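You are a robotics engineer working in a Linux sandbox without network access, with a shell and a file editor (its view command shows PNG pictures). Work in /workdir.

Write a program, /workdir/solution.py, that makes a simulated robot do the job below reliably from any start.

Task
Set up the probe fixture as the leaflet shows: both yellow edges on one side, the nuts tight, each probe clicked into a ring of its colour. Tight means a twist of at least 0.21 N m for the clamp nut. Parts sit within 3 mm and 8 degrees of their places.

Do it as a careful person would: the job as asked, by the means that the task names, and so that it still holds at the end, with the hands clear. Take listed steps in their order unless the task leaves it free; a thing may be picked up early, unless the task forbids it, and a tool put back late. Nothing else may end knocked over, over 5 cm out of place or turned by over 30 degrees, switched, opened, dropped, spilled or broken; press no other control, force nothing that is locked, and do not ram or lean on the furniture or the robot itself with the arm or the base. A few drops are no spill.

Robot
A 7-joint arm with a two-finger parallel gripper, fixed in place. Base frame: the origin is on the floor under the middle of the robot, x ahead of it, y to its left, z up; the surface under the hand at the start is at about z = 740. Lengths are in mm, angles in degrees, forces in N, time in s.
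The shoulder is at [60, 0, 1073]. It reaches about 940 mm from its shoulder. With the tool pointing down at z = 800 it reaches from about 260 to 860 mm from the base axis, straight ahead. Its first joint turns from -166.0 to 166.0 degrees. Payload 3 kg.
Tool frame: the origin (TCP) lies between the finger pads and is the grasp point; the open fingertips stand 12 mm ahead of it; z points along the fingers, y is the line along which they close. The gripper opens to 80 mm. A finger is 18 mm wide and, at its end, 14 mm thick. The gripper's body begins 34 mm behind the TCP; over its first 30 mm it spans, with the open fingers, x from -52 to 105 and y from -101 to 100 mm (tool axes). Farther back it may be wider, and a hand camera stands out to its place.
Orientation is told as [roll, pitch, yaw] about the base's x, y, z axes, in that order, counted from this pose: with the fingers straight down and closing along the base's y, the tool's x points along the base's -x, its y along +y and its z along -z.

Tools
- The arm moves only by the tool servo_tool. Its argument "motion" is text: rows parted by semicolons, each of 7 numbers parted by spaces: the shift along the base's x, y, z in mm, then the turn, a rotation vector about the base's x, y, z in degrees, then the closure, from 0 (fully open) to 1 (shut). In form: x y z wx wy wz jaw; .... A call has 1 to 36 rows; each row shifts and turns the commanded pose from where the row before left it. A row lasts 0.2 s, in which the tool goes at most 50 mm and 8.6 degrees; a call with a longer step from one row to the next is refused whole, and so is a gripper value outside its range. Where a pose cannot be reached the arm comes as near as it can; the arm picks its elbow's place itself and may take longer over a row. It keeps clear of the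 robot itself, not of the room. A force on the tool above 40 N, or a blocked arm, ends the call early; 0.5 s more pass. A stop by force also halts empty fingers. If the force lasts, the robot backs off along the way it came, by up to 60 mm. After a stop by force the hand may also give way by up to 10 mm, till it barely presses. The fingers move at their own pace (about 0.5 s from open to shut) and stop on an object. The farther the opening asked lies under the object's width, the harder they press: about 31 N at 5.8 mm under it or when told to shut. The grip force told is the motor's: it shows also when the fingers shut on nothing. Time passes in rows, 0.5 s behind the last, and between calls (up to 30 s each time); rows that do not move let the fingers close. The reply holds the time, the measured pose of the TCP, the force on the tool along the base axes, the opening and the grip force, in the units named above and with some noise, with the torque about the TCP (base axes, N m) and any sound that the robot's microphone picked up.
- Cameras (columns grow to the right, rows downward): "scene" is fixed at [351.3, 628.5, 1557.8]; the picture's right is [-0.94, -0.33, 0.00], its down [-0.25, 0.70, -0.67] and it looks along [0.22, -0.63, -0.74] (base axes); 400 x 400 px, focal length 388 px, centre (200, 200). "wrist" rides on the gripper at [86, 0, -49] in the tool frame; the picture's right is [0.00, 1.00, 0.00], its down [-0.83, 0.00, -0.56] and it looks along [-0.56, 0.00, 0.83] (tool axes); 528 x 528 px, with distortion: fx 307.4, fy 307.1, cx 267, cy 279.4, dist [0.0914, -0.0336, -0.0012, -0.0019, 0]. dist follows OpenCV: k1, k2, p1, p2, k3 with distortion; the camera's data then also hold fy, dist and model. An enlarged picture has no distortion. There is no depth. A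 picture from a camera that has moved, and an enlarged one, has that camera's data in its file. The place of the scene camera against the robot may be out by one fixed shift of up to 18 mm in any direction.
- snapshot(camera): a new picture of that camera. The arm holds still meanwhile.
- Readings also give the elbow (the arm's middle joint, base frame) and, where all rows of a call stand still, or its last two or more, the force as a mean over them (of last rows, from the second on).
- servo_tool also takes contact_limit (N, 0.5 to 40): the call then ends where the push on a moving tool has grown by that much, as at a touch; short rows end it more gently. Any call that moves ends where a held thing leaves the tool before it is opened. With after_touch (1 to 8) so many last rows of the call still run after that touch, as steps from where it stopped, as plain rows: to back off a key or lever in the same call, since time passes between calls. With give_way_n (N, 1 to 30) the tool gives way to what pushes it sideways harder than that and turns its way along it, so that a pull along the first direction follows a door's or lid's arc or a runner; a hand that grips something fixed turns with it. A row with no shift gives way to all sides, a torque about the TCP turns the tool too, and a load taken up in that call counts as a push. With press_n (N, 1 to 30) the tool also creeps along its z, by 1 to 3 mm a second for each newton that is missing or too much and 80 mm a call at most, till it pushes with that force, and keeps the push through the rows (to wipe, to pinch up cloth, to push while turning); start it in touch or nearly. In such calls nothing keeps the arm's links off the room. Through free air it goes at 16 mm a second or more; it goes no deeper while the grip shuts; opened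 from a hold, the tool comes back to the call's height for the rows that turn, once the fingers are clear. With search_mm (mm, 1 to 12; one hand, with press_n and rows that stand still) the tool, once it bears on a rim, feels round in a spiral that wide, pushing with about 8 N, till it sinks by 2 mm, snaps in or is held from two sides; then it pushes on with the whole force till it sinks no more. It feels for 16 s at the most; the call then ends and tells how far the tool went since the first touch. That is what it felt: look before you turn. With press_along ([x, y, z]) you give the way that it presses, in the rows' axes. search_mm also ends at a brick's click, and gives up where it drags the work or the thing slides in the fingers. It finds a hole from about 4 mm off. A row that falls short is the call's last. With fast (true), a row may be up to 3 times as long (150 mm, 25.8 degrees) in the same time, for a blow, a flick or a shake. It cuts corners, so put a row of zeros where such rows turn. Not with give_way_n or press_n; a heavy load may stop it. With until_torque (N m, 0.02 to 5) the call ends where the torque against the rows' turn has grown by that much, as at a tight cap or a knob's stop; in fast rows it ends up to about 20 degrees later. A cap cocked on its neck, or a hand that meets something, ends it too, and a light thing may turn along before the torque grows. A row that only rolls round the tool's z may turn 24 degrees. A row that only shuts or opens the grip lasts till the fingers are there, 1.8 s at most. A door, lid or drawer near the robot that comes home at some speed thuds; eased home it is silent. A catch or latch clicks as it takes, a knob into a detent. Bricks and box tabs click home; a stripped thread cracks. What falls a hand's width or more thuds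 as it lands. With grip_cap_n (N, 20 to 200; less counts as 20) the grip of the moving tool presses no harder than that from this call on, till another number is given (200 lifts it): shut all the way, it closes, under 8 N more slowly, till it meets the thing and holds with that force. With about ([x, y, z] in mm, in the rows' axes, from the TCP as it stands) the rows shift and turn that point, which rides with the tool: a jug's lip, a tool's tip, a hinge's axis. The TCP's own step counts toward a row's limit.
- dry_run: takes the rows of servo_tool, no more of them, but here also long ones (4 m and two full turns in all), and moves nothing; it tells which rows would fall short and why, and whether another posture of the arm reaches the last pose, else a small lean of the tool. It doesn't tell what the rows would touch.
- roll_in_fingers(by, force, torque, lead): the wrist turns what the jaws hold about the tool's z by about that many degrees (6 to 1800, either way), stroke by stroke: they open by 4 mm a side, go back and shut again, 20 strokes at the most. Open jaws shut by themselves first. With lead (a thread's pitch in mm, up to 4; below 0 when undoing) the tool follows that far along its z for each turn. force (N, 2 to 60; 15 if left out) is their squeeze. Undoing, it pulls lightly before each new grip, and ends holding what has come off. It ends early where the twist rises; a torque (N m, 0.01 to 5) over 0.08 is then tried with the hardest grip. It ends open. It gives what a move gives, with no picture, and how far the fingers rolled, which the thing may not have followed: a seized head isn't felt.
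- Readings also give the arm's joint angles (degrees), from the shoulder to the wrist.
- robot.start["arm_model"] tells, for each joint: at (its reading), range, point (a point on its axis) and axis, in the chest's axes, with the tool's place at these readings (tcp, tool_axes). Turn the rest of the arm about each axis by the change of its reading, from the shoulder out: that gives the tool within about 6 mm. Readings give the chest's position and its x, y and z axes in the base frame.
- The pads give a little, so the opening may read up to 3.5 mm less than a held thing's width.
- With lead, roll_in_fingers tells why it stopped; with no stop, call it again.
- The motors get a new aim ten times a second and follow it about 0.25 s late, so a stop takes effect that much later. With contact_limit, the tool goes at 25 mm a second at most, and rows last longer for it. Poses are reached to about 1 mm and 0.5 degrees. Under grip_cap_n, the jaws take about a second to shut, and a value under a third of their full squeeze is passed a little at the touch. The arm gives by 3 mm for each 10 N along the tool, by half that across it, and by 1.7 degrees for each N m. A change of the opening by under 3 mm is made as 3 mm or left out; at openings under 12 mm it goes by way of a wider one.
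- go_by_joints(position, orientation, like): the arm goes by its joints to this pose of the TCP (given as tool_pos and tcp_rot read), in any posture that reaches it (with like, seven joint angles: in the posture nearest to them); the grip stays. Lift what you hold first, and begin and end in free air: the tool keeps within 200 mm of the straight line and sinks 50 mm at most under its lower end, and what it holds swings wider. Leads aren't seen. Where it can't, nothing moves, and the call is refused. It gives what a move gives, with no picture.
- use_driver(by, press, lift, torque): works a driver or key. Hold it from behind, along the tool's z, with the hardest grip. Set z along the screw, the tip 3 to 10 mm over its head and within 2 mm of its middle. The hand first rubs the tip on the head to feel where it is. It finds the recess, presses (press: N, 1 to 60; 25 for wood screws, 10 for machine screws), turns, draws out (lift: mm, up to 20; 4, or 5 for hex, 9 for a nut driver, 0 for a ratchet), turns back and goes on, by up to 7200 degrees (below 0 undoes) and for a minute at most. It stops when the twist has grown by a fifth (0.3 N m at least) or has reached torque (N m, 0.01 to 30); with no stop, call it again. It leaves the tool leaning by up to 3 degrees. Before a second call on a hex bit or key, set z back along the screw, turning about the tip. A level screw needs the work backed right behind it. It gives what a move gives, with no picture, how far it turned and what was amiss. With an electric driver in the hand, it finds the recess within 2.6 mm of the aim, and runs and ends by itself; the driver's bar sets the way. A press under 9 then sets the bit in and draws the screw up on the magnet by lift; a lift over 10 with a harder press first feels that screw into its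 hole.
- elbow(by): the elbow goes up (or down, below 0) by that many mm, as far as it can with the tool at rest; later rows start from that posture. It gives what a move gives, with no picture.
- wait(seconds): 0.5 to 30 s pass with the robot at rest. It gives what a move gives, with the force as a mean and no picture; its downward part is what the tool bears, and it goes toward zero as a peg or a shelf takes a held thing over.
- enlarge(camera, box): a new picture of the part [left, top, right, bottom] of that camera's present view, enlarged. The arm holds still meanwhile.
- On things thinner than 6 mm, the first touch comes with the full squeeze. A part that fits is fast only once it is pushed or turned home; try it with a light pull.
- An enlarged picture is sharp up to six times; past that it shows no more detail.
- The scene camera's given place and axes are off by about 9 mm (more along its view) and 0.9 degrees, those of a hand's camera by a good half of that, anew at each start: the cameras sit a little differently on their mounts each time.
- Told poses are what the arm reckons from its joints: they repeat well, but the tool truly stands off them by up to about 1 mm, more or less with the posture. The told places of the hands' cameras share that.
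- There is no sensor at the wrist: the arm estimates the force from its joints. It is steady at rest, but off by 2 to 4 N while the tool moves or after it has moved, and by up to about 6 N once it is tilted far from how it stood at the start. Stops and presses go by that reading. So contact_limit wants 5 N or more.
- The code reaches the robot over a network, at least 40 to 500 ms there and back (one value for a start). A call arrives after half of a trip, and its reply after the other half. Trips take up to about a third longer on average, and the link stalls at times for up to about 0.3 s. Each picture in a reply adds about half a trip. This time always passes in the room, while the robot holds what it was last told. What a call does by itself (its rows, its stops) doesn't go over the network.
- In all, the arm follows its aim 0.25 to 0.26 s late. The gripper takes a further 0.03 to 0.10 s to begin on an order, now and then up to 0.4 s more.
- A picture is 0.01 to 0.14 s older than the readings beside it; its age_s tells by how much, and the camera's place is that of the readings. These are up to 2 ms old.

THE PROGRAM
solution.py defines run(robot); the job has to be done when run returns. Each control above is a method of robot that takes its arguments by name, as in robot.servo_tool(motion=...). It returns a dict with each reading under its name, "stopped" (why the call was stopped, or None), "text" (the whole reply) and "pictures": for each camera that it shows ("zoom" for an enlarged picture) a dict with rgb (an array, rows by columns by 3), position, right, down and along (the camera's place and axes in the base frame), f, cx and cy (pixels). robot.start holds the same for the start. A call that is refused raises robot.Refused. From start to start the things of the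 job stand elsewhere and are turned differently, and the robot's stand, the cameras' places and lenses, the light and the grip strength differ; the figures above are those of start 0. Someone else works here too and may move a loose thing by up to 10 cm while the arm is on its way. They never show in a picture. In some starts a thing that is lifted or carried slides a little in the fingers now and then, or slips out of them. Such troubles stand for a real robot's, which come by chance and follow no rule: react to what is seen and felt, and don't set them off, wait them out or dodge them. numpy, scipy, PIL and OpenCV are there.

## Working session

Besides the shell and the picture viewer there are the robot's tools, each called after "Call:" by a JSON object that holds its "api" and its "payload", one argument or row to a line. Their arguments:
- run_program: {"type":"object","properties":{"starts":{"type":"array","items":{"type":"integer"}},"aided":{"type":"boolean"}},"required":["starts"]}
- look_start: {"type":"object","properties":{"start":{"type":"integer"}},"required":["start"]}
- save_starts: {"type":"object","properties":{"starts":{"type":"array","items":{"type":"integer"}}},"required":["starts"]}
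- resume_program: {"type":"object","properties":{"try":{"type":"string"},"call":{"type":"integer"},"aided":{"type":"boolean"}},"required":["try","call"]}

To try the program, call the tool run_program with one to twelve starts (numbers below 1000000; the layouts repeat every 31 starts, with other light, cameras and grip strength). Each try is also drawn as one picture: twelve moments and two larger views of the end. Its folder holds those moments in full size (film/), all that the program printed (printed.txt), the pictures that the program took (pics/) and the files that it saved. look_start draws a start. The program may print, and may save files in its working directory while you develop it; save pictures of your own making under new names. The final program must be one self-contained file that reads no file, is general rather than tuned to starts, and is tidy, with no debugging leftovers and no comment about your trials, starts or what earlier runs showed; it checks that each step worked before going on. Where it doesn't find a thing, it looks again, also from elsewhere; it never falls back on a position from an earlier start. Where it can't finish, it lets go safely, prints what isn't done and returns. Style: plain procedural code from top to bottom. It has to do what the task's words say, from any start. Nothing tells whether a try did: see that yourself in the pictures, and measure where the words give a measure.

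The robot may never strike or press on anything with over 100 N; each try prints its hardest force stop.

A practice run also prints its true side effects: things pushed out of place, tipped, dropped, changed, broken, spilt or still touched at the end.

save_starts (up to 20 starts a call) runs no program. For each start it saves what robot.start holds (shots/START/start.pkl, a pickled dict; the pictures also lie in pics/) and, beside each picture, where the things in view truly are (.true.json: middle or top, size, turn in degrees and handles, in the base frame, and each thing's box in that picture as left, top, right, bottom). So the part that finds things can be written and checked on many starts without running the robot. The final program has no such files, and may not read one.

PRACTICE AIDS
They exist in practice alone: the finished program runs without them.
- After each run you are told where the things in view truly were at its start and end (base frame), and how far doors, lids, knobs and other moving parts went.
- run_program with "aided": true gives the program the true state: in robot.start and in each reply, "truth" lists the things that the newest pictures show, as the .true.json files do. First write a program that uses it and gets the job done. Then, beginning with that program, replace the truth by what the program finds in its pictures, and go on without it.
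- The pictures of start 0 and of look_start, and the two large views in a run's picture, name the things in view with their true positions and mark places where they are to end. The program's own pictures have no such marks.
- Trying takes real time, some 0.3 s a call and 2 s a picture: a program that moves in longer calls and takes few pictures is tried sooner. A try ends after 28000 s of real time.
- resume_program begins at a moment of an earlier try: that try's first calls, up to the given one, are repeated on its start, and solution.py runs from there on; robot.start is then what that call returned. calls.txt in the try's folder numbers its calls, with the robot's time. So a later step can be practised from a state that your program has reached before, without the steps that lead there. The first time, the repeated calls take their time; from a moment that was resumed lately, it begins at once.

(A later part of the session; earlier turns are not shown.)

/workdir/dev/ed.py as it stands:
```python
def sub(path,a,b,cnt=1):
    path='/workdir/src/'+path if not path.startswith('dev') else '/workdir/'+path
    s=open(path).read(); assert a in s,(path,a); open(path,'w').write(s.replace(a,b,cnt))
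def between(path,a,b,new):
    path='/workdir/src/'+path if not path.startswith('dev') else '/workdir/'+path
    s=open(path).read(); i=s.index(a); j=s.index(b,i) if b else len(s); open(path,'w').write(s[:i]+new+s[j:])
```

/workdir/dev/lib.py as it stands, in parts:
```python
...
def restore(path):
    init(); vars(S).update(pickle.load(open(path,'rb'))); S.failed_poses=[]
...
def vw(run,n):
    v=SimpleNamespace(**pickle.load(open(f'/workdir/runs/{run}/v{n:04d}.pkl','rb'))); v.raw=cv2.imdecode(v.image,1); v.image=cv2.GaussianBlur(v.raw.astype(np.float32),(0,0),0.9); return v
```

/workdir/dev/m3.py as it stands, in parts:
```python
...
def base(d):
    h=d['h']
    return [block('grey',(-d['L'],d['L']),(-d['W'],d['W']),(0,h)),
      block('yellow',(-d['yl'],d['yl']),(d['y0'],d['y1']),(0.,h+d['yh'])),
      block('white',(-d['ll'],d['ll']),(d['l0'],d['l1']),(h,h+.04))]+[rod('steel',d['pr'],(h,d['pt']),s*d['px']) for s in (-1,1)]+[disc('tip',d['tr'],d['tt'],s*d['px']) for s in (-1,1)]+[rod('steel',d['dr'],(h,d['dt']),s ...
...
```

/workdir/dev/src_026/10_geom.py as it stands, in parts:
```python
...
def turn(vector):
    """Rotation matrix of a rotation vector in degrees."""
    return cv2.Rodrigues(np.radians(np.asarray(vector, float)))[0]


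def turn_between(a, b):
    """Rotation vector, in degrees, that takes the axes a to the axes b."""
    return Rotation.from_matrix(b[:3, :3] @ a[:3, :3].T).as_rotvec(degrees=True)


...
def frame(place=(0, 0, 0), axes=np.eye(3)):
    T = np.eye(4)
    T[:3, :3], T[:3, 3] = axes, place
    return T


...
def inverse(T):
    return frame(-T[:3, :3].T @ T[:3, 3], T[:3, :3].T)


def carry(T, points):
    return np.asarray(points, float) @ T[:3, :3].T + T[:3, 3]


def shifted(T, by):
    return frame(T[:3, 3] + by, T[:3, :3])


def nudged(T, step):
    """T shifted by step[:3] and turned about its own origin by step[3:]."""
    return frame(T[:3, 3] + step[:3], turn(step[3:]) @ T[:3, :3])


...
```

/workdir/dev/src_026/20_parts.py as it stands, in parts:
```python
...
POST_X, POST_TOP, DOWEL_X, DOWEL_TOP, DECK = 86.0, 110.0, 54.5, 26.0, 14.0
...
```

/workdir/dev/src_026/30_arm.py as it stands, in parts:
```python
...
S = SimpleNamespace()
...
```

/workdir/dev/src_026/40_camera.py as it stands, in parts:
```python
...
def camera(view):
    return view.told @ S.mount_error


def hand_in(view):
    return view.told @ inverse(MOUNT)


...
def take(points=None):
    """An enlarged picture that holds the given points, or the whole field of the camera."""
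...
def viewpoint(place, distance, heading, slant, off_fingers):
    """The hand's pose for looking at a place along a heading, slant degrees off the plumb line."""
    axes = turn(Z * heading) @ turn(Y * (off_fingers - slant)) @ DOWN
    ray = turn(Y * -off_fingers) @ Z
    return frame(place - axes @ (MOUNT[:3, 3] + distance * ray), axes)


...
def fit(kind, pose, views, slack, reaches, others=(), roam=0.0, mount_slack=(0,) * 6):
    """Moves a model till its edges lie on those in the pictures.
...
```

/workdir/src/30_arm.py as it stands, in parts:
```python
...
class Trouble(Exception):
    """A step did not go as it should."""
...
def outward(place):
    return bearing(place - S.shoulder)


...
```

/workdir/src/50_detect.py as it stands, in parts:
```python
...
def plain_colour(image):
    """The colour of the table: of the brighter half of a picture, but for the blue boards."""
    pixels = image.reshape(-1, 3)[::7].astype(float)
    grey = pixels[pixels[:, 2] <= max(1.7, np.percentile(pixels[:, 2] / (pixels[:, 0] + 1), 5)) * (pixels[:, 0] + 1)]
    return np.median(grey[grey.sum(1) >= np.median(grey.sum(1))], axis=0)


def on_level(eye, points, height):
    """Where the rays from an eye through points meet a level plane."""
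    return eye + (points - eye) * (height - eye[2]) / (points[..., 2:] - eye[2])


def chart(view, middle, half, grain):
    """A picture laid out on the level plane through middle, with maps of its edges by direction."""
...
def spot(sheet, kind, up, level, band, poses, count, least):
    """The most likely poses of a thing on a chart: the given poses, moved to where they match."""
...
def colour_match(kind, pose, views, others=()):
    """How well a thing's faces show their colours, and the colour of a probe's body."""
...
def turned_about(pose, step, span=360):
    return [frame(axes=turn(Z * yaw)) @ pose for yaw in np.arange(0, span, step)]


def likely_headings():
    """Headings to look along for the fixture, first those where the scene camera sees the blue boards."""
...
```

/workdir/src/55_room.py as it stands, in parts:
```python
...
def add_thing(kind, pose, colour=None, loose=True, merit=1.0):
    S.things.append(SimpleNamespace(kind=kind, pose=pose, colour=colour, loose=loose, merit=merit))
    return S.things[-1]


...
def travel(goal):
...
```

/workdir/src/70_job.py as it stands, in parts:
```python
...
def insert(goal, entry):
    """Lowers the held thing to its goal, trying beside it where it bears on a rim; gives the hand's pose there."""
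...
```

```bash
cd /workdir && python - <<'E'
import sys; sys.path.insert(0,'dev')
from ed import *
between('60_look.py','def find_base','def find_leaflet','''def find_pads(view):
    """Learns how far the camera is shifted on the hand, from where it sees the open fingers' pads."""
    found = []
    for depth in np.arange(-24, 25, 2):
        S.mount_error = frame(Z * depth)
        _, score = fit("pads", hand_in(view), [view], [0] * 6, [1.5, 1, 0.7], roam=12, mount_slack=[6, 6, 3, 0, 0, 0])
        found.append((score, S.mount_error))
    S.mount_error = max(found, key=lambda item: item[0])[1]


def find_base():
    for heading in likely_headings():
        place = S.shoulder * [1, 1, 0] + turn(Z * heading) @ X * 590 + Z * (S.table + DECK)
        travel(viewpoint(place, 480, heading, 22, 20))
        view = take()
        find_pads(view)
        S.table_colour = plain_colour(view.image)
        poses = turned_about(frame(Z * S.table), 4)
        for _, pose in spot(chart(view, place, 360, 3.0), "base", Z, DECK, 1, poses, 3, 0.15):
            pose, score = fit("base", pose, [view], [8, 8, 0.1, 0, 0, 3], [5, 3, 2, 2])
            if score > 0.5 and colour_match("base", pose, [view])[0] > 0.25:
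                return add_thing("base", pose, loose=False), view
    raise Trouble("the base is not to be seen")


def fit_base_and_camera(pose, mount_error, overview, views):
    """Fits the base's pose and the camera's seat on the hand together, from a guess of each."""
    S.mount_error, slack, turning = mount_error, [8, 8, 2, 0, 0, 2], [0, 0, 0, 0.5, 0.5, 0.5]
    for roam, reaches in ((12, [3, 2]), (4, [2, 1.5]), (0, [2, 1.2, 1]), (0, [2, 1.2, 1])):
        pose, score = fit("base", pose, views, slack, reaches, roam=roam, mount_slack=turning)
        _, pads = fit("pads", hand_in(overview), [overview], [0] * 6, [1.2, 0.8, 0.7],
                      roam=roam / 3, mount_slack=[4, 4, 4, 0, 0, 0])
    return score * min(pads / 0.7, 1), pose, S.mount_error


def calibrate(base, overview):
    """Learns how the camera sits on the hand, from the base seen from all sides and from the finger pads."""
    place, heading = carry(base.pose, (0, 0, 35)), outward(base.pose[:3, 3])
    outline = carry(base.pose, [*product((-120, 120), (-70, 70), (0, DECK)), (-100, 0, 120), (100, 0, 120)])
    views, guess = [], S.mount_error
    for aside, slant, distance in ((0, 12, 310), (-80, 32, 300), (0, 50, 270), (80, 32, 300)):
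        travel(viewpoint(place, distance, heading + aside, slant, np.clip(slant, 16, 30) - 2))
        views.append(take(outline))
    fits = [fit_base_and_camera(shifted(base.pose, Z * up), guess, overview, views) for up in (0, -4, 4, -8, 8)]
    score, base.pose, S.mount_error = max(fits, key=lambda item: item[0])
    if score < 0.65:
        raise Trouble("the camera could not be calibrated")
    S.table = base.pose[2, 3]
    return views


''')
E
cat > dev/t33.py <<'E'
exec(open('/workdir/dev/lib.py').read())
rng=np.random.default_rng(1)
for d in sorted(glob.glob('runs/02[67]_start*')):
    run=os.path.basename(d); ns=sorted(int(f[-8:-4]) for f in glob.glob(f'runs/{run}/v*.pkl'))
    restore(sorted(glob.glob(f'runs/{run}/s*.pkl'))[0]); M=S.mount_error; B=S.base.pose
    n=int(open(d+'/log.txt').readline()[1:3]); V=[vw(run,k) for k in [k for k in ns if k<=n][-5:]]
    MOUNT0=MOUNT
    for trial in range(3):
        E=np.eye(4) if trial==0 else M@inverse(nudged(np.eye(4),np.r_[rng.normal(0,[5,5,9]),rng.normal(0,.6,3)]))
        W=[SimpleNamespace(**{**vars(v),'told':v.told@E}) for v in V]; MOUNT=MOUNT0@E
        t=time.time(); S.table=740.; view=W[0]; find_pads(view); S.table_colour=plain_colour(view.image)
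        place=on_level(camera(view)[:3,3],carry(camera(view),turn(X*-14)@Z),754.); place=B[:3,3]*[1,1,0]+[30,-40,754]
        for _, pose in spot(chart(view, place, 360, 3.0), "base", Z, DECK, 1, turned_about(frame(Z * S.table), 4), 3, 0.15):
            pose, score = fit("base", pose, [view], [8, 8, 0.1, 0, 0, 3], [5, 3, 2, 2])
            if score > 0.5 and colour_match("base", pose, [view])[0] > 0.25: break
        else: print('no base')
        g=S.mount_error
        fits=[fit_base_and_camera(shifted(pose, Z * up), g, W[0], W[1:]) for up in (0, -4, 4, -8, 8)]
        s,p,m=max(fits,key=lambda x:x[0]); tot=E@m
        print(run,trial,round(score,2),np.array([f[0] for f in fits]),(p-B)[:3,3],round(p[2,3],1),(tot-M)[:3,3],turn_between(M,tot),round(time.time()-t,1))
        MOUNT=MOUNT0
E
python dev/t33.py
```

```text
026_start0 0 0.74 [0.8 0.8 0.8 0.8 0.8] [-0.    0.01 -0.01] 738.9 [ 0.07 -0.    0.  ] [ 0.   -0.01  0.01] 4.6
026_start0 1 0.71 [0.8 0.8 0.8 0.8 0.8] [-0.    0.01 -0.01] 738.9 [ 0.1  -0.01  0.  ] [ 0.   -0.02  0.02] 4.0
026_start0 2 0.72 [0.8 0.8 0.8 0.8 0.8] [-0.   -0.   -0.01] 738.9 [ 0.04 -0.01  0.  ] [-0. -0.  0.] 4.1
026_start12 0 0.64 [0.78 0.78 0.78 0.78 0.79] [-0.    0.   -0.01] 740.1 [-0.04 -0.04  0.  ] [-0.01 -0.   -0.  ] 4.3
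026_start12 1 0.62 [0.78 0.78 0.78 0.78 0.78] [ 0.01 -0.   -0.01] 740.1 [-0.08 -0.03  0.01] [-0.    0.02 -0.01] 3.7
026_start12 2 0.52 [0.66 0.66 0.66 0.66 0.66] [-0.2  -0.03 -0.75] 739.3 [ 1.9  -2.53 -0.14] [-0.38 -0.38  0.2 ] 3.9
026_start2 0 0.69 [0.81 0.81 0.81 0.81 0.81] [ 0.01 -0.03 -0.01] 738.8 [-0.25  0.01  0.01] [ 0.    0.05 -0.04] 4.3
026_start2 1 0.66 [0.29 0.27 0.25 0.32 0.22] [ 2.14 10.47  2.18] 741.0 [24.52  7.19  3.69] [ 0.65 -3.07  1.46] 3.9
026_start2 2 0.63 [0.81 0.81 0.81 0.81 0.81] [ 0.   -0.02 -0.02] 738.8 [-0.23  0.    0.01] [ 0.    0.04 -0.03] 3.8
026_start22 0 0.81 [0.82 0.82 0.82 0.82 0.82] [ 0.02 -0.03 -0.  ] 739.7 [-0.21 -0.   -0.01] [ 0.    0.05 -0.04] 4.2
026_start22 1 0.54 [0.41 0.41 0.41 0.42 0.41] [-4.33  5.38 -4.35] 735.4 [10.35  7.51 16.32] [ 1.97 -2.14  2.53] 3.7
026_start22 2 0.63 [0.42 0.42 0.41 0.43 0.41] [-3.59  5.09 -7.63] 732.1 [11.31  7.4  16.04] [ 2.34 -2.51  3.39] 3.7
026_start23 0 0.72 [0.79 0.79 0.79 0.79 0.79] [-0. -0. -0.] 739.1 [ 0.04 -0.    0.  ] [-0.    0.01 -0.  ] 4.5
026_start23 1 0.73 [0.79 0.79 0.79 0.79 0.79] [0.   0.02 0.  ] 739.1 [0.16 0.01 0.  ] [ 0.   -0.04  0.02] 3.9
026_start23 2 0.74 [0.8 0.8 0.8 0.8 0.8] [-0. -0. -0.] 739.1 [ 0.04 -0.    0.  ] [-0.    0.01 -0.01] 3.8
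026_start5 0 0.69 [0.8 0.8 0.8 0.8 0.8] [ 0.    0.01 -0.  ] 739.2 [ 0.06 -0.01  0.  ] [-0.   -0.01  0.01] 4.3
026_start5 1 0.69 [0.8 0.8 0.8 0.8 0.8] [0.   0.02 0.  ] 739.2 [ 0.1 -0.   0. ] [ 0.   -0.02  0.02] 3.8
026_start5 2 0.66 [0.8 0.8 0.8 0.8 0.8] [ 0.    0.03 -0.  ] 739.2 [ 0.17 -0.    0.  ] [ 0.   -0.05  0.04] 3.8
027_start10 0 0.55 [0.66 0.66 0.66 0.66 0.66] [-0.15 -0.13  0.92] 735.9 [ 0.31  0.27 -0.05] [ 0.02 -0.09  0.16] 4.3
027_start10 1 0.6 [0.66 0.66 0.66 0.66 0.66] [-0.13 -0.18  0.23] 735.2 [ 0.11  0.28 -0.06] [ 0.03 -0.05  0.02] 3.8
027_start10 2 0.54 [0.66 0.66 0.66 0.66 0.66] [-0.13 -0.17  0.27] 735.2 [ 0.11  0.27 -0.05] [ 0.02 -0.05  0.03] 3.7
027_start12 0 0.66 [0.79 0.79 0.79 0.79 0.79] [-0.   -0.    0.01] 740.0 [-0.01  0.01 -0.  ] [ 0. -0.  0.] 4.3
no base
027_start12 1 0.17 [0.15 0.   0.14 0.15 0.14] [ 60.47 -65.76 -11.33] 728.7 [-13.4   -8.92  24.3 ] [0.64 1.78 0.61] 3.3
027_start12 2 0.65 [0.79 0.79 0.79 0.79 0.79] [-0.02  0.01  0.01] 740.0 [ 0.1   0.01 -0.01] [-0.   -0.05  0.03] 3.7
027_start14 0 0.74 [0.81 0.81 0.81 0.81 0.81] [ 0.   -0.01  0.  ] 739.5 [-0.07 -0.02  0.  ] [-0.    0.02 -0.01] 4.4
027_start14 1 0.72 [0.8 0.8 0.8 0.8 0.8] [ 0.01 -0.02  0.01] 739.5 [-0.13  0.01  0.01] [ 0.    0.04 -0.02] 3.8
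027_start14 2 0.73 [0.81 0.81 0.81 0.81 0.81] [ 0.   -0.   -0.01] 739.5 [-0.05 -0.02  0.  ] [-0.    0.01 -0.01] 3.9
027_start16 0 0.67 [0.78 0.78 0.78 0.78 0.78] [0.   0.01 0.  ] 739.8 [0.16 0.01 0.  ] [ 0.   -0.02  0.01] 4.3
027_start16 1 0.65 [0.78 0.78 0.78 0.78 0.78] [ 0.    0.01 -0.  ] 739.8 [0.16 0.   0.01] [ 0.   -0.02  0.02] 3.8
027_start16 2 0.63 [0.78 0.78 0.78 0.78 0.78] [-0.    0.   -0.01] 739.8 [0.11 0.   0.01] [-0. -0.  0.] 3.9
027_start17 0 0.72 [0.83 0.83 0.83 0.83 0.83] [ 0.   -0.02  0.  ] 739.2 [-0.13 -0.02 -0.  ] [-0.    0.02 -0.01] 4.2
027_start17 1 0.64 [0.82 0.82 0.82 0.82 0.82] [ 0.    0.02 -0.  ] 739.2 [ 0.02 -0.    0.  ] [ 0.   -0.04  0.03] 3.8
027_start17 2 0.72 [0.82 0.83 0.82 0.83 0.83] [ 0.   -0.04 -0.  ] 739.2 [-0.23 -0.02 -0.01] [-0.    0.06 -0.04] 3.7
027_start18 0 0.72 [0.81 0.81 0.81 0.81 0.81] [-0.01  0.01 -0.01] 739.2 [ 0.13 -0.02  0.  ] [-0.   -0.04  0.03] 4.3
027_start18 1 0.72 [0.81 0.81 0.81 0.81 0.81] [-0.    0.   -0.01] 739.2 [ 0.07 -0.01  0.  ] [-0.   -0.01  0.01] 3.8
027_start18 2 0.66 [0.81 0.81 0.81 0.81 0.81] [-0.    0.   -0.01] 739.2 [ 0.07 -0.04  0.  ] [-0.   -0.01  0.01] 3.7
027_start5 0 0.71 [0.8 0.8 0.8 0.8 0.8] [ 0.    0.01 -0.  ] 739.1 [ 0.05 -0.    0.  ] [ 0.   -0.01  0.01] 4.1
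027_start5 1 0.7 [0.8 0.8 0.8 0.8 0.8] [ 0.    0.02 -0.01] 739.1 [ 0.13  0.   -0.  ] [ 0.   -0.04  0.03] 3.6
027_start5 2 0.7 [0.8 0.8 0.8 0.8 0.8] [-0.   -0.01  0.01] 739.2 [-0.03 -0.    0.  ] [-0.    0.02 -0.01] 3.7
027_start8 0 0.71 [0.78 0.78 0.78 0.78 0.78] [-0.    0.01  0.  ] 739.4 [ 0.04 -0.01 -0.  ] [ 0.   -0.01  0.01] 4.0
027_start8 1 0.69 [0.78 0.78 0.78 0.78 0.78] [-0.01  0.02 -0.01] 739.4 [ 0.1  -0.01 -0.  ] [ 0.   -0.03  0.03] 4.1
027_start8 2 0.65 [0.79 0.78 0.78 0.79 0.79] [-0.01  0.02 -0.01] 739.4 [ 0.16 -0.02  0.  ] [-0.   -0.06  0.03] 4.3
```

```bash
cd /workdir && ls && wc -l src/* && cat dev/log.py && cat dev/t33.py
```

```text
b1.txt
dev
l0.png
l1.png
l2.png
m.png
m1.png
m2.png
mj-69.png
mj111.png
mn-65.png
mn115.png
mp.png
mq-133.png
mq47.png
mu.png
pics
runs
shots
solution.py
src
start0
   12 src/00_head.py
  166 src/10_geom.py
   55 src/20_parts.py
  148 src/30_arm.py
  188 src/40_camera.py
  176 src/50_detect.py
  154 src/55_room.py
  315 src/60_look.py
  215 src/65_plan.py
  404 src/70_job.py
 1833 total
import pickle,time,sys,traceback
from PIL import Image
np.set_printoptions(suppress=True,precision=2,linewidth=200)
LOG=open('log.txt','w') if __name__!='offline' else sys.stdout
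DV=SimpleNamespace(n=0,views=[],truth={},t0=time.time())
def L(*a):
    print(f'[{DV.n}]',*a,file=LOG); LOG.flush()
def loc(T):
    b=getattr(S,'base',None)
    Q=inverse(b.pose)@T if b else T
    return f'{Q[:3,3].round(1)} z{Q[:3,2].round(3)} yaw{bearing(Q[:3,0]):.1f}'
class Spy:
    def __init__(s,r): s.r=r; s.start=r.start; s.Refused=r.Refused
    def __getattr__(s,name):
        f=getattr(s.r,name)
        def call(**k):
            r=f(**k); DV.n+=1
            o={a:b for a,b in k.items() if a!='motion'}
            if name=='go_by_joints': L('   joints',k['like'],r['joint angles'],r['stopped'])
            elif name=='enlarge': DV.raw=r['pictures']['zoom']['rgb']
            elif name=='dry_run':
                if 'short' in r['text']: L('   dry',r['text'][:300])
            elif o or r.get('stopped') or 'sound' in r['text'] or 'hear' in r['text']:
                std=('t:','tool_pos','tcp_rot','contact_force','ft_torque','gripper_width','finger_force','joint angles','elbow','chest','joints allow')
                extra=' | '.join(l for l in r['text'].split('\n') if l and not l.startswith(std))
                L('  ',name,o,'z',r['tool_pos'][2],'F',r['contact_force'],'w',r['gripper_width'],extra[:400])
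            return r
        return call
def wrap(name,after):
    f=globals()[name]
    def g(*a,**k):
        try: r=f(*a,**k)
        except (Trouble,S.robot.Refused) as e:
            if not getattr(e,'told',0): L('TROUBLE in',name,e,'hand',loc(hand()),S.reading['joint angles']); e.told=1
            raise
        after(r,*a,**k); return r
    globals()[name]=g
def _take(v,*a,**k):
    v.raw=DV.raw; v.n=DV.n; DV.views=DV.views[-2:]+[v]
    pickle.dump({**vars(v),'image':cv2.imencode('.png',v.raw)[1],'raw':None},open(f'v{v.n:04d}.pkl','wb'))
wrap('take',_take)
def overlay(v,items,name):
    im=cv2.resize(v.raw,None,fx=1.5,fy=1.5,interpolation=cv2.INTER_CUBIC); eye=camera(v)[:3,3]
    for kind,pose in items:
        p,_=visible_edges(MODELS[kind],carry(inverse(pose),eye),.6 if kind in MIDDLES else 2)
        for q in np.round((project(v,carry(pose,p))+.5)*1.5-.5).astype(int):
            if 0<=q[0]<792 and 0<=q[1]<792: im[q[1],q[0]]=(0,255,0)
    Image.fromarray(im).save(f'o{v.n:03d}_{name}.jpg',quality=90)
def allthings(): return [(t.kind,t.pose) for t in S.things if t.kind!='leaflet']
def _fit(r,kind,pose,views,*a,**k):
    who=sys._getframe(2).f_code.co_name
    if who in('judged','calibrate','find_base','find_board','<listcomp>') or who=='measure_grip' and r[1]<.3: return
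    if who=='examine': L(' board',(r[0][:3,3]-pose[:3,3]).round(1),round(r[1],2)); return
    if who=='line_up': L(' guide',kind,(r[0][:3,3]-pose[:3,3]).round(2),round(r[1],2)); overlay(views[0],[(kind,r[0]),(S.held.kind,S.held.pose)],'insert'); return
    if who=='<genexpr>': who='confirm'
    m=MIDDLES.get(kind,(0,0,0)); d=carry(r[0],m)-carry(pose,m); w=turn_between(pose,r[0])
    if who=='measure_grip': R=hand()[:3,:3]; d=d@R; w=w@R
    L(' fit',who,kind,round(r[1],2),'d',d.round(2),'w',w.round(1)); overlay(views[0],[(kind,r[0])],who)
wrap('fit',_fit)
wrap('calibrate',lambda r,b,o:L('calibrate',b.pose[:3,3].round(1),round(bearing(b.pose[:3,0]),2),S.mount_error[:3,3].round(1)))
wrap('find_leaflet',lambda r,v:L('leaflet',loc(S.things[-1].pose)))
def _survey(r,*a,**k):
    L('survey',carry(inverse(S.base.pose),a[0]).round(),*a[1:],' '.join(f'{t.colour or t.kind}:{100*t.merit:.0f}' for t in S.things if t.loose)); overlay(DV.views[-1],allthings(),'survey')
wrap('survey',_survey)
def _ex(r,t):
    L('examine',t.kind,t.colour,r,round(t.merit,2),loc(t.pose))
    for v in DV.views[-2:]: overlay(v,allthings()+[(t.kind,t.pose)],'examine')
wrap('examine',_ex)
_pick=pick
def pick(thing,plan):
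    L('pick',thing.kind,'cost',round(plan.cost,2),'w',plan.width,'spare',round(plan.spare,1),'hand',loc(plan.hand),'-> ',loc(plan.goal@inverse(plan.source)@plan.hand))
    return _pick(thing,plan)
wrap('pick',lambda r,*a:L(' picked w',S.reading['gripper_width'],'F',S.reading['contact_force'],S.reading['finger_force']))
wrap('settle',lambda r,g:L(' settle',(hand()[:3,3]-g[:3,3]).round(2),turn_between(g,hand()).round(2)))
wrap('sink',lambda r,a,e:L(' sink',r,'left',round(hand()[2,3]-a[2,3],1),'off',(hand()[:2,3]-a[:2,3]).round(2)))
wrap('insert',lambda r,g,*a:L(' inserted, left',round((hand()@S.grip)[2,3]-g[2,3],2)))
wrap('confirm',lambda r,t,s:L(' confirmed',t.kind,loc(t.pose),'cpu',round(time.process_time()),'real',round(time.time()-DV.t0),'t',S.reading['t']))
for n in ('travel','fetch','mount','locate','line_up','put_down','look','screw_on','plug','set_down','get_bearings','recover','hover'): wrap(n,lambda *a,**k:None)
def dump(name='state.pkl'):
    pickle.dump({k:v for k,v in vars(S).items() if k not in('robot','signatures')},open(name,'wb'))
_attempt=attempt
def attempt(step,*a):
    r=_attempt(step,*a); dump(f's{DV.n:04d}.pkl'); L('== done',a[0] if a and isinstance(a[0],str) else 'nut' if a else 'bearings'); return r
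def resume(robot,path):
    import os
    vars(S).update(pickle.load(open(path,'rb'))); S.robot=Spy(robot); S.signatures={}; S.reading=robot.start; S.opening=globals().get('OPENING',S.opening)
    DV.n=int(os.path.basename(path)[1:5])

_run=run
def run(robot):
    try: _run(Spy(robot)); L('END')
    except Exception: L(traceback.format_exc()); print(traceback.format_exc()[-600:])
    dump('end.pkl'); import resource; L('memory',resource.getrusage(resource.RUSAGE_SELF).ru_maxrss//1000)
exec(open('/workdir/dev/lib.py').read())
rng=np.random.default_rng(1)
for d in sorted(glob.glob('runs/02[67]_start*')):
    run=os.path.basename(d); ns=sorted(int(f[-8:-4]) for f in glob.glob(f'runs/{run}/v*.pkl'))
    restore(sorted(glob.glob(f'runs/{run}/s*.pkl'))[0]); M=S.mount_error; B=S.base.pose
    n=int(open(d+'/log.txt').readline()[1:3]); V=[vw(run,k) for k in [k for k in ns if k<=n][-5:]]
    MOUNT0=MOUNT
    for trial in range(3):
        E=np.eye(4) if trial==0 else M@inverse(nudged(np.eye(4),np.r_[rng.normal(0,[5,5,9]),rng.normal(0,.6,3)]))
        W=[SimpleNamespace(**{**vars(v),'told':v.told@E}) for v in V]; MOUNT=MOUNT0@E
        t=time.time(); S.table=740.; view=W[0]; find_pads(view); S.table_colour=plain_colour(view.image)
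        place=on_level(camera(view)[:3,3],carry(camera(view),turn(X*-14)@Z),754.); place=B[:3,3]*[1,1,0]+[30,-40,754]
        for _, pose in spot(chart(view, place, 360, 3.0), "base", Z, DECK, 1, turned_about(frame(Z * S.table), 4), 3, 0.15):
            pose, score = fit("base", pose, [view], [8, 8, 0.1, 0, 0, 3], [5, 3, 2, 2])
            if score > 0.5 and colour_match("base", pose, [view])[0] > 0.25: break
        else: print('no base')
        g=S.mount_error
        fits=[fit_base_and_camera(shifted(pose, Z * up), g, W[0], W[1:]) for up in (0, -4, 4, -8, 8)]
        s,p,m=max(fits,key=lambda x:x[0]); tot=E@m
        print(run,trial,round(score,2),np.array([f[0] for f in fits]),(p-B)[:3,3],round(p[2,3],1),(tot-M)[:3,3],turn_between(M,tot),round(time.time()-t,1))
        MOUNT=MOUNT0
```

```bash
cd /workdir && cat src/00_head.py src/10_geom.py src/20_parts.py
```

```text
"""Sets up the probe fixture as its leaflet shows."""

from collections import Counter, namedtuple
from functools import lru_cache
from itertools import product
from types import SimpleNamespace

import cv2
import numpy as np
from scipy.spatial.distance import cdist
from scipy.spatial.transform import Rotation

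# ---------------------------------------------------------------- geometry

X, Y, Z = np.eye(3)
DOWN = np.diag([-1.0, 1.0, -1.0])


def unit(v):
    v = np.asarray(v, float)
    return v / (np.linalg.norm(v, axis=-1, keepdims=True) + 1e-12)


def turn(vector):
    """Rotation matrix of a rotation vector in degrees."""
    return cv2.Rodrigues(np.radians(np.asarray(vector, float)))[0]


def turn_between(a, b):
    """Rotation vector, in degrees, that takes the axes a to the axes b."""
    return Rotation.from_matrix(b[:3, :3] @ a[:3, :3].T).as_rotvec(degrees=True)


def angle(a, b):
    return float(np.degrees(np.arccos(np.clip(unit(a) @ unit(b), -1, 1))))


def bearing(v):
    return float(np.degrees(np.arctan2(v[1], v[0])))


def frame(place=(0, 0, 0), axes=np.eye(3)):
    T = np.eye(4)
    T[:3, :3], T[:3, 3] = axes, place
    return T


def flat_frame(x, y, z, yaw):
    return frame((x, y, z), turn(Z * yaw))


def axis_frame(place, axis):
    """A frame whose z is the given axis and whose y is level."""
    axis = unit(axis)
    side = unit(np.cross(Z, axis)) if abs(axis[2]) < 0.9999 else unit(np.cross(axis, X))
    return frame(place, np.column_stack([np.cross(side, axis), side, axis]))


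def inverse(T):
    return frame(-T[:3, :3].T @ T[:3, 3], T[:3, :3].T)


def carry(T, points):
    return np.asarray(points, float) @ T[:3, :3].T + T[:3, 3]


def shifted(T, by):
    return frame(T[:3, 3] + by, T[:3, :3])


def nudged(T, step):
    """T shifted by step[:3] and turned about its own origin by step[3:]."""
    return frame(T[:3, 3] + step[:3], turn(step[3:]) @ T[:3, :3])


# ---------------------------------------------------------------- solids

Solid = namedtuple("Solid", "round colour middle half")


def block(colour, xs, ys, zs):
    span = np.sort(np.array([xs, ys, zs], float))
    return Solid(False, colour, span.mean(1), (span[:, 1] - span[:, 0]) / 2)


def rod(colour, radius, zs, x=0.0, y=0.0):
    return Solid(True, colour, np.array([x, y, np.mean(zs)]),
                 np.array([radius, radius, abs(zs[1] - zs[0]) / 2]))


def disc(colour, radius, z, x=0.0, y=0.0):
    """A round mark, or the mouth of a hole, on a face at height z."""
    return rod(colour, radius, (z - 0.02, z + 0.02), x, y)


def distance_to(solid, points):
    """Signed distance of points from a solid."""
    q = points - solid.middle
    if solid.round:
        q = np.stack([np.hypot(q[..., 0], q[..., 1]), q[..., 2]], -1)
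    q = np.abs(q) - solid.half[-q.shape[-1]:]
    return np.linalg.norm(np.maximum(q, 0), axis=-1) + np.minimum(q.max(-1), 0)


def entry(solid, eye, points, grow=0.0):
    """Where the rays from eye (0) through points (1) enter a solid; inf if they miss it."""
    o, d, half = eye - solid.middle, points - eye, solid.half + grow
    d = np.where(np.abs(d) < 1e-9, 1e-9, d)
    a, b = (-half - o) / d, (half - o) / d
    near, far = np.minimum(a, b), np.maximum(a, b)
    if solid.round:
        dd = d[:, 0] ** 2 + d[:, 1] ** 2
        mid = -(d[:, :2] @ o[:2]) / dd
        reach = mid ** 2 - (o[:2] @ o[:2] - half[0] ** 2) / dd
        root = np.where(reach > 0, np.sqrt(np.abs(reach)), -1.0)
        near[:, 0], far[:, 0] = mid - root, mid + root
    near, far = near.max(1), far.min(1)
    return np.where((near < far) & (far > 0), near, np.inf)


def hidden(solids, eye, points, grow):
    covered = np.zeros(len(points), bool)
    for solid in solids:
        if solid.half.min() > 0.3:
            covered |= entry(solid, eye, points, grow) < 1
    return covered


def spread(half, step):
    count = max(1, int(round(2 * half / step)))
    return ((np.arange(count) + 0.5) / count * 2 - 1) * half


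def solid_edges(solid, eye, step):
    """Points on a solid's edges and on its outline as seen from eye, and their directions."""
    points, ways = [], []
    half = solid.half
    ends = [(-h, h) if h > 0.3 else (0.0,) for h in half]
    if solid.round:
        a = spread(np.pi, min(step / half[0], 0.5))
        radial = np.column_stack([np.cos(a), np.sin(a), 0 * a])
        for z in ends[2]:
            points.append(radial * half[0] + Z * z)
            ways.append(np.cross(Z, radial))
        to_eye = eye - solid.middle
        away = np.hypot(to_eye[0], to_eye[1])
        if half[2] > 0.3 and away > 1.5 * half[0]:
            for side in (-1, 1):
                a = np.arctan2(to_eye[1], to_eye[0]) + side * np.arccos(half[0] / away)
                along = spread(half[2], step)[:, None] * Z
                points.append(along + half[0] * np.array([np.cos(a), np.sin(a), 0]))
                ways.append(np.tile(Z, (len(along), 1)))
    else:
        axes = np.eye(3)
        for i in np.flatnonzero(half > 0.3):
            j, k = (i + 1) % 3, (i + 2) % 3
            along = spread(half[i], step)[:, None] * axes[i]
            for a, b in product(ends[j], ends[k]):
                points.append(along + a * axes[j] + b * axes[k])
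                ways.append(np.tile(axes[i], (len(along), 1)))
    return np.vstack(points) + solid.middle, np.vstack(ways)


def visible_edges(solids, eye, step):
    """The edges of a model that an eye sees, in the model's own frame."""
    points, ways = [], []
    for solid in solids:
        if solid.colour:
            p, w = solid_edges(solid, eye, step)
            keep = np.ones(len(p), bool)
            for other in solids:
                if other is not solid and other.colour == solid.colour:
                    keep &= distance_to(other, p) > 0.1
            points.append(p[keep])
            ways.append(w[keep])
    points, ways = np.vstack(points), np.vstack(ways)
    seen = ~hidden(solids, eye, points, -0.15) & (np.abs(np.sum(unit(points - eye) * ways, 1)) < 0.95)
    return points[seen], ways[seen]

# ---------------------------------------------------------------- the things of the job
# Each has its origin in the middle of its foot and its z upward, as it stands in the fixture.
# The base's x runs from left to right and its yellow edge is at -y.

SIDES = (-1, 1)
POST_X, POST_TOP, DOWEL_X, DOWEL_TOP, DECK = 86.0, 110.0, 54.5, 26.0, 14.0
PLATE_FOOT, PLATE_TOP, PIN_LENGTH, PROBE_LENGTH, BOARD_TOP = 84.0, 94.0, 19.0, 45.0, 8.0
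RINGS = [("grey", -33, 18), ("black", -33, 0), ("brown", -33, -18),
         ("grey", 33, 18), ("black", 33, 0), ("brown", 33, -18),
         ("blue", 0, 14), ("red", 0, -14)]
SOCKETS = list(product((-84, -28, 28, 84), (-86, -24)))
BOARD = [block("board", (-119.5, 119.5), (-139.5, 139.5), (0, BOARD_TOP)),
         block("label", (-60, 60), (-135, -124), (7.98, 8.02))]

MODELS = {
    "base": [block("steel", (-104.4, 104.4), (-54, 54), (0, DECK)),
             block("yellow", (-60, 60), (-55.25, -47.9), (2.4, DECK + 0.5)),
             block("label", (-55.1, 55.1), (42.1, 52.4), (DECK + 0.1, DECK + 0.14))]
    + [rod("post", 3.9, (DECK, POST_TOP - 2), s * POST_X) for s in SIDES]
    + [rod("dowel", 2.4, (DECK, DOWEL_TOP - 0.5), s * DOWEL_X, t * 22) for s in SIDES for t in SIDES],
    "board": BOARD,
    "nest board": BOARD
    + [block("white", (x - 5, x + 5), (60, 136), (8, 20)) for x in (-60, 60)]
    + [rod("white", 3.5, (8, 22), x, 5) for x in (-87, -31)],
    "probe board": BOARD
    + [rod("white", 8, (8, 28), x, y) for x, y in SOCKETS]
    + [disc("hole", 2.4, 28, x, y) for x, y in SOCKETS],
    "leaflet": [block("paper", (-210, 210), (0, 300), (-0.04, 0)),
                block("steel", (60.5, 191), (11, 79.5), (0, 0.04)),
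                block("tan", (63, 188.5), (27.5, 63), (0.1, 0.14)),
                block(None, (-212, 212), (-3, 302), (-200, -0.2))],
    "jaw": [block("white", (-10, 10), (-37, 37), (0, 20))]
    + [block("white", (10, 23.7), (s * 28.7, s * 36.9), (0.7, 19.2)) for s in SIDES]
    + [disc("hole", 3.5, z, 0, s * 22) for s in SIDES for z in (0, 20)],
    "unit": [block("black", (-43.3, 43.3), (-27.1, 27.1), (0, 36.8)),
             block("grey", (-43.1, 43.1), (-27.5, 27.5), (36.8, 57.4)),
             block("yellow", (-32, 32), (-27.7, -27.6), (40, 55))]
    + [disc("brass", 4.6, 59, x, y) for _, x, y in RINGS],
    "tube": [rod("grey", 9, (0, 70)), disc("hole", 4.5, 0), disc("hole", 4.5, 70)],
    "plate": [block("tan", (-100, 100), (-28, 28), (0, 10))]
    + [disc("hole", 4.45, 10, s * POST_X) for s in SIDES]
    + [disc(colour, 8.35, 10, x, y) for colour, x, y in RINGS]
    + [disc("core", 3.85, 10.01, x, y) for _, x, y in RINGS],
    "nut": [rod("brass", 14, (6, 17)), rod("brass", 8.4, (0, 6)),
            disc("hole", 4.3, 0), disc("hole", 4.3, 17)],
    "probe": [rod("body", 6, (PIN_LENGTH, 42.2)), disc("body", 6, 42.2), rod("body", 5, (42.2, PROBE_LENGTH)),
              disc("brass", 2.5, PROBE_LENGTH), rod("brass", 2, (2.3, PIN_LENGTH)), rod("brass", 0.9, (0.2, 2.3))],
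    "pads": [block("pad", xs, np.multiply(s, ys), zs) for s in SIDES for xs, ys, zs in (
        ((9, 9), (49.4, 49.4), (-4, 10)), ((9, 9), (42, 47.5), (12, 12)), ((-9, -9), (41, 46), (-5.5, -5.5)),
        ((-7, 7), (48, 48), (-5.5, -5.5)), ((-9, -9), (40, 40), (-5, 0)))],
}
MIDDLES = {"jaw": (3, 0, 10), "unit": (0, 0, 29), "tube": (0, 0, 35), "plate": (0, 0, 5),
           "nut": (0, 0, 10), "probe": (0, 0, 29)}
ROUND = ("tube", "nut", "probe")
```

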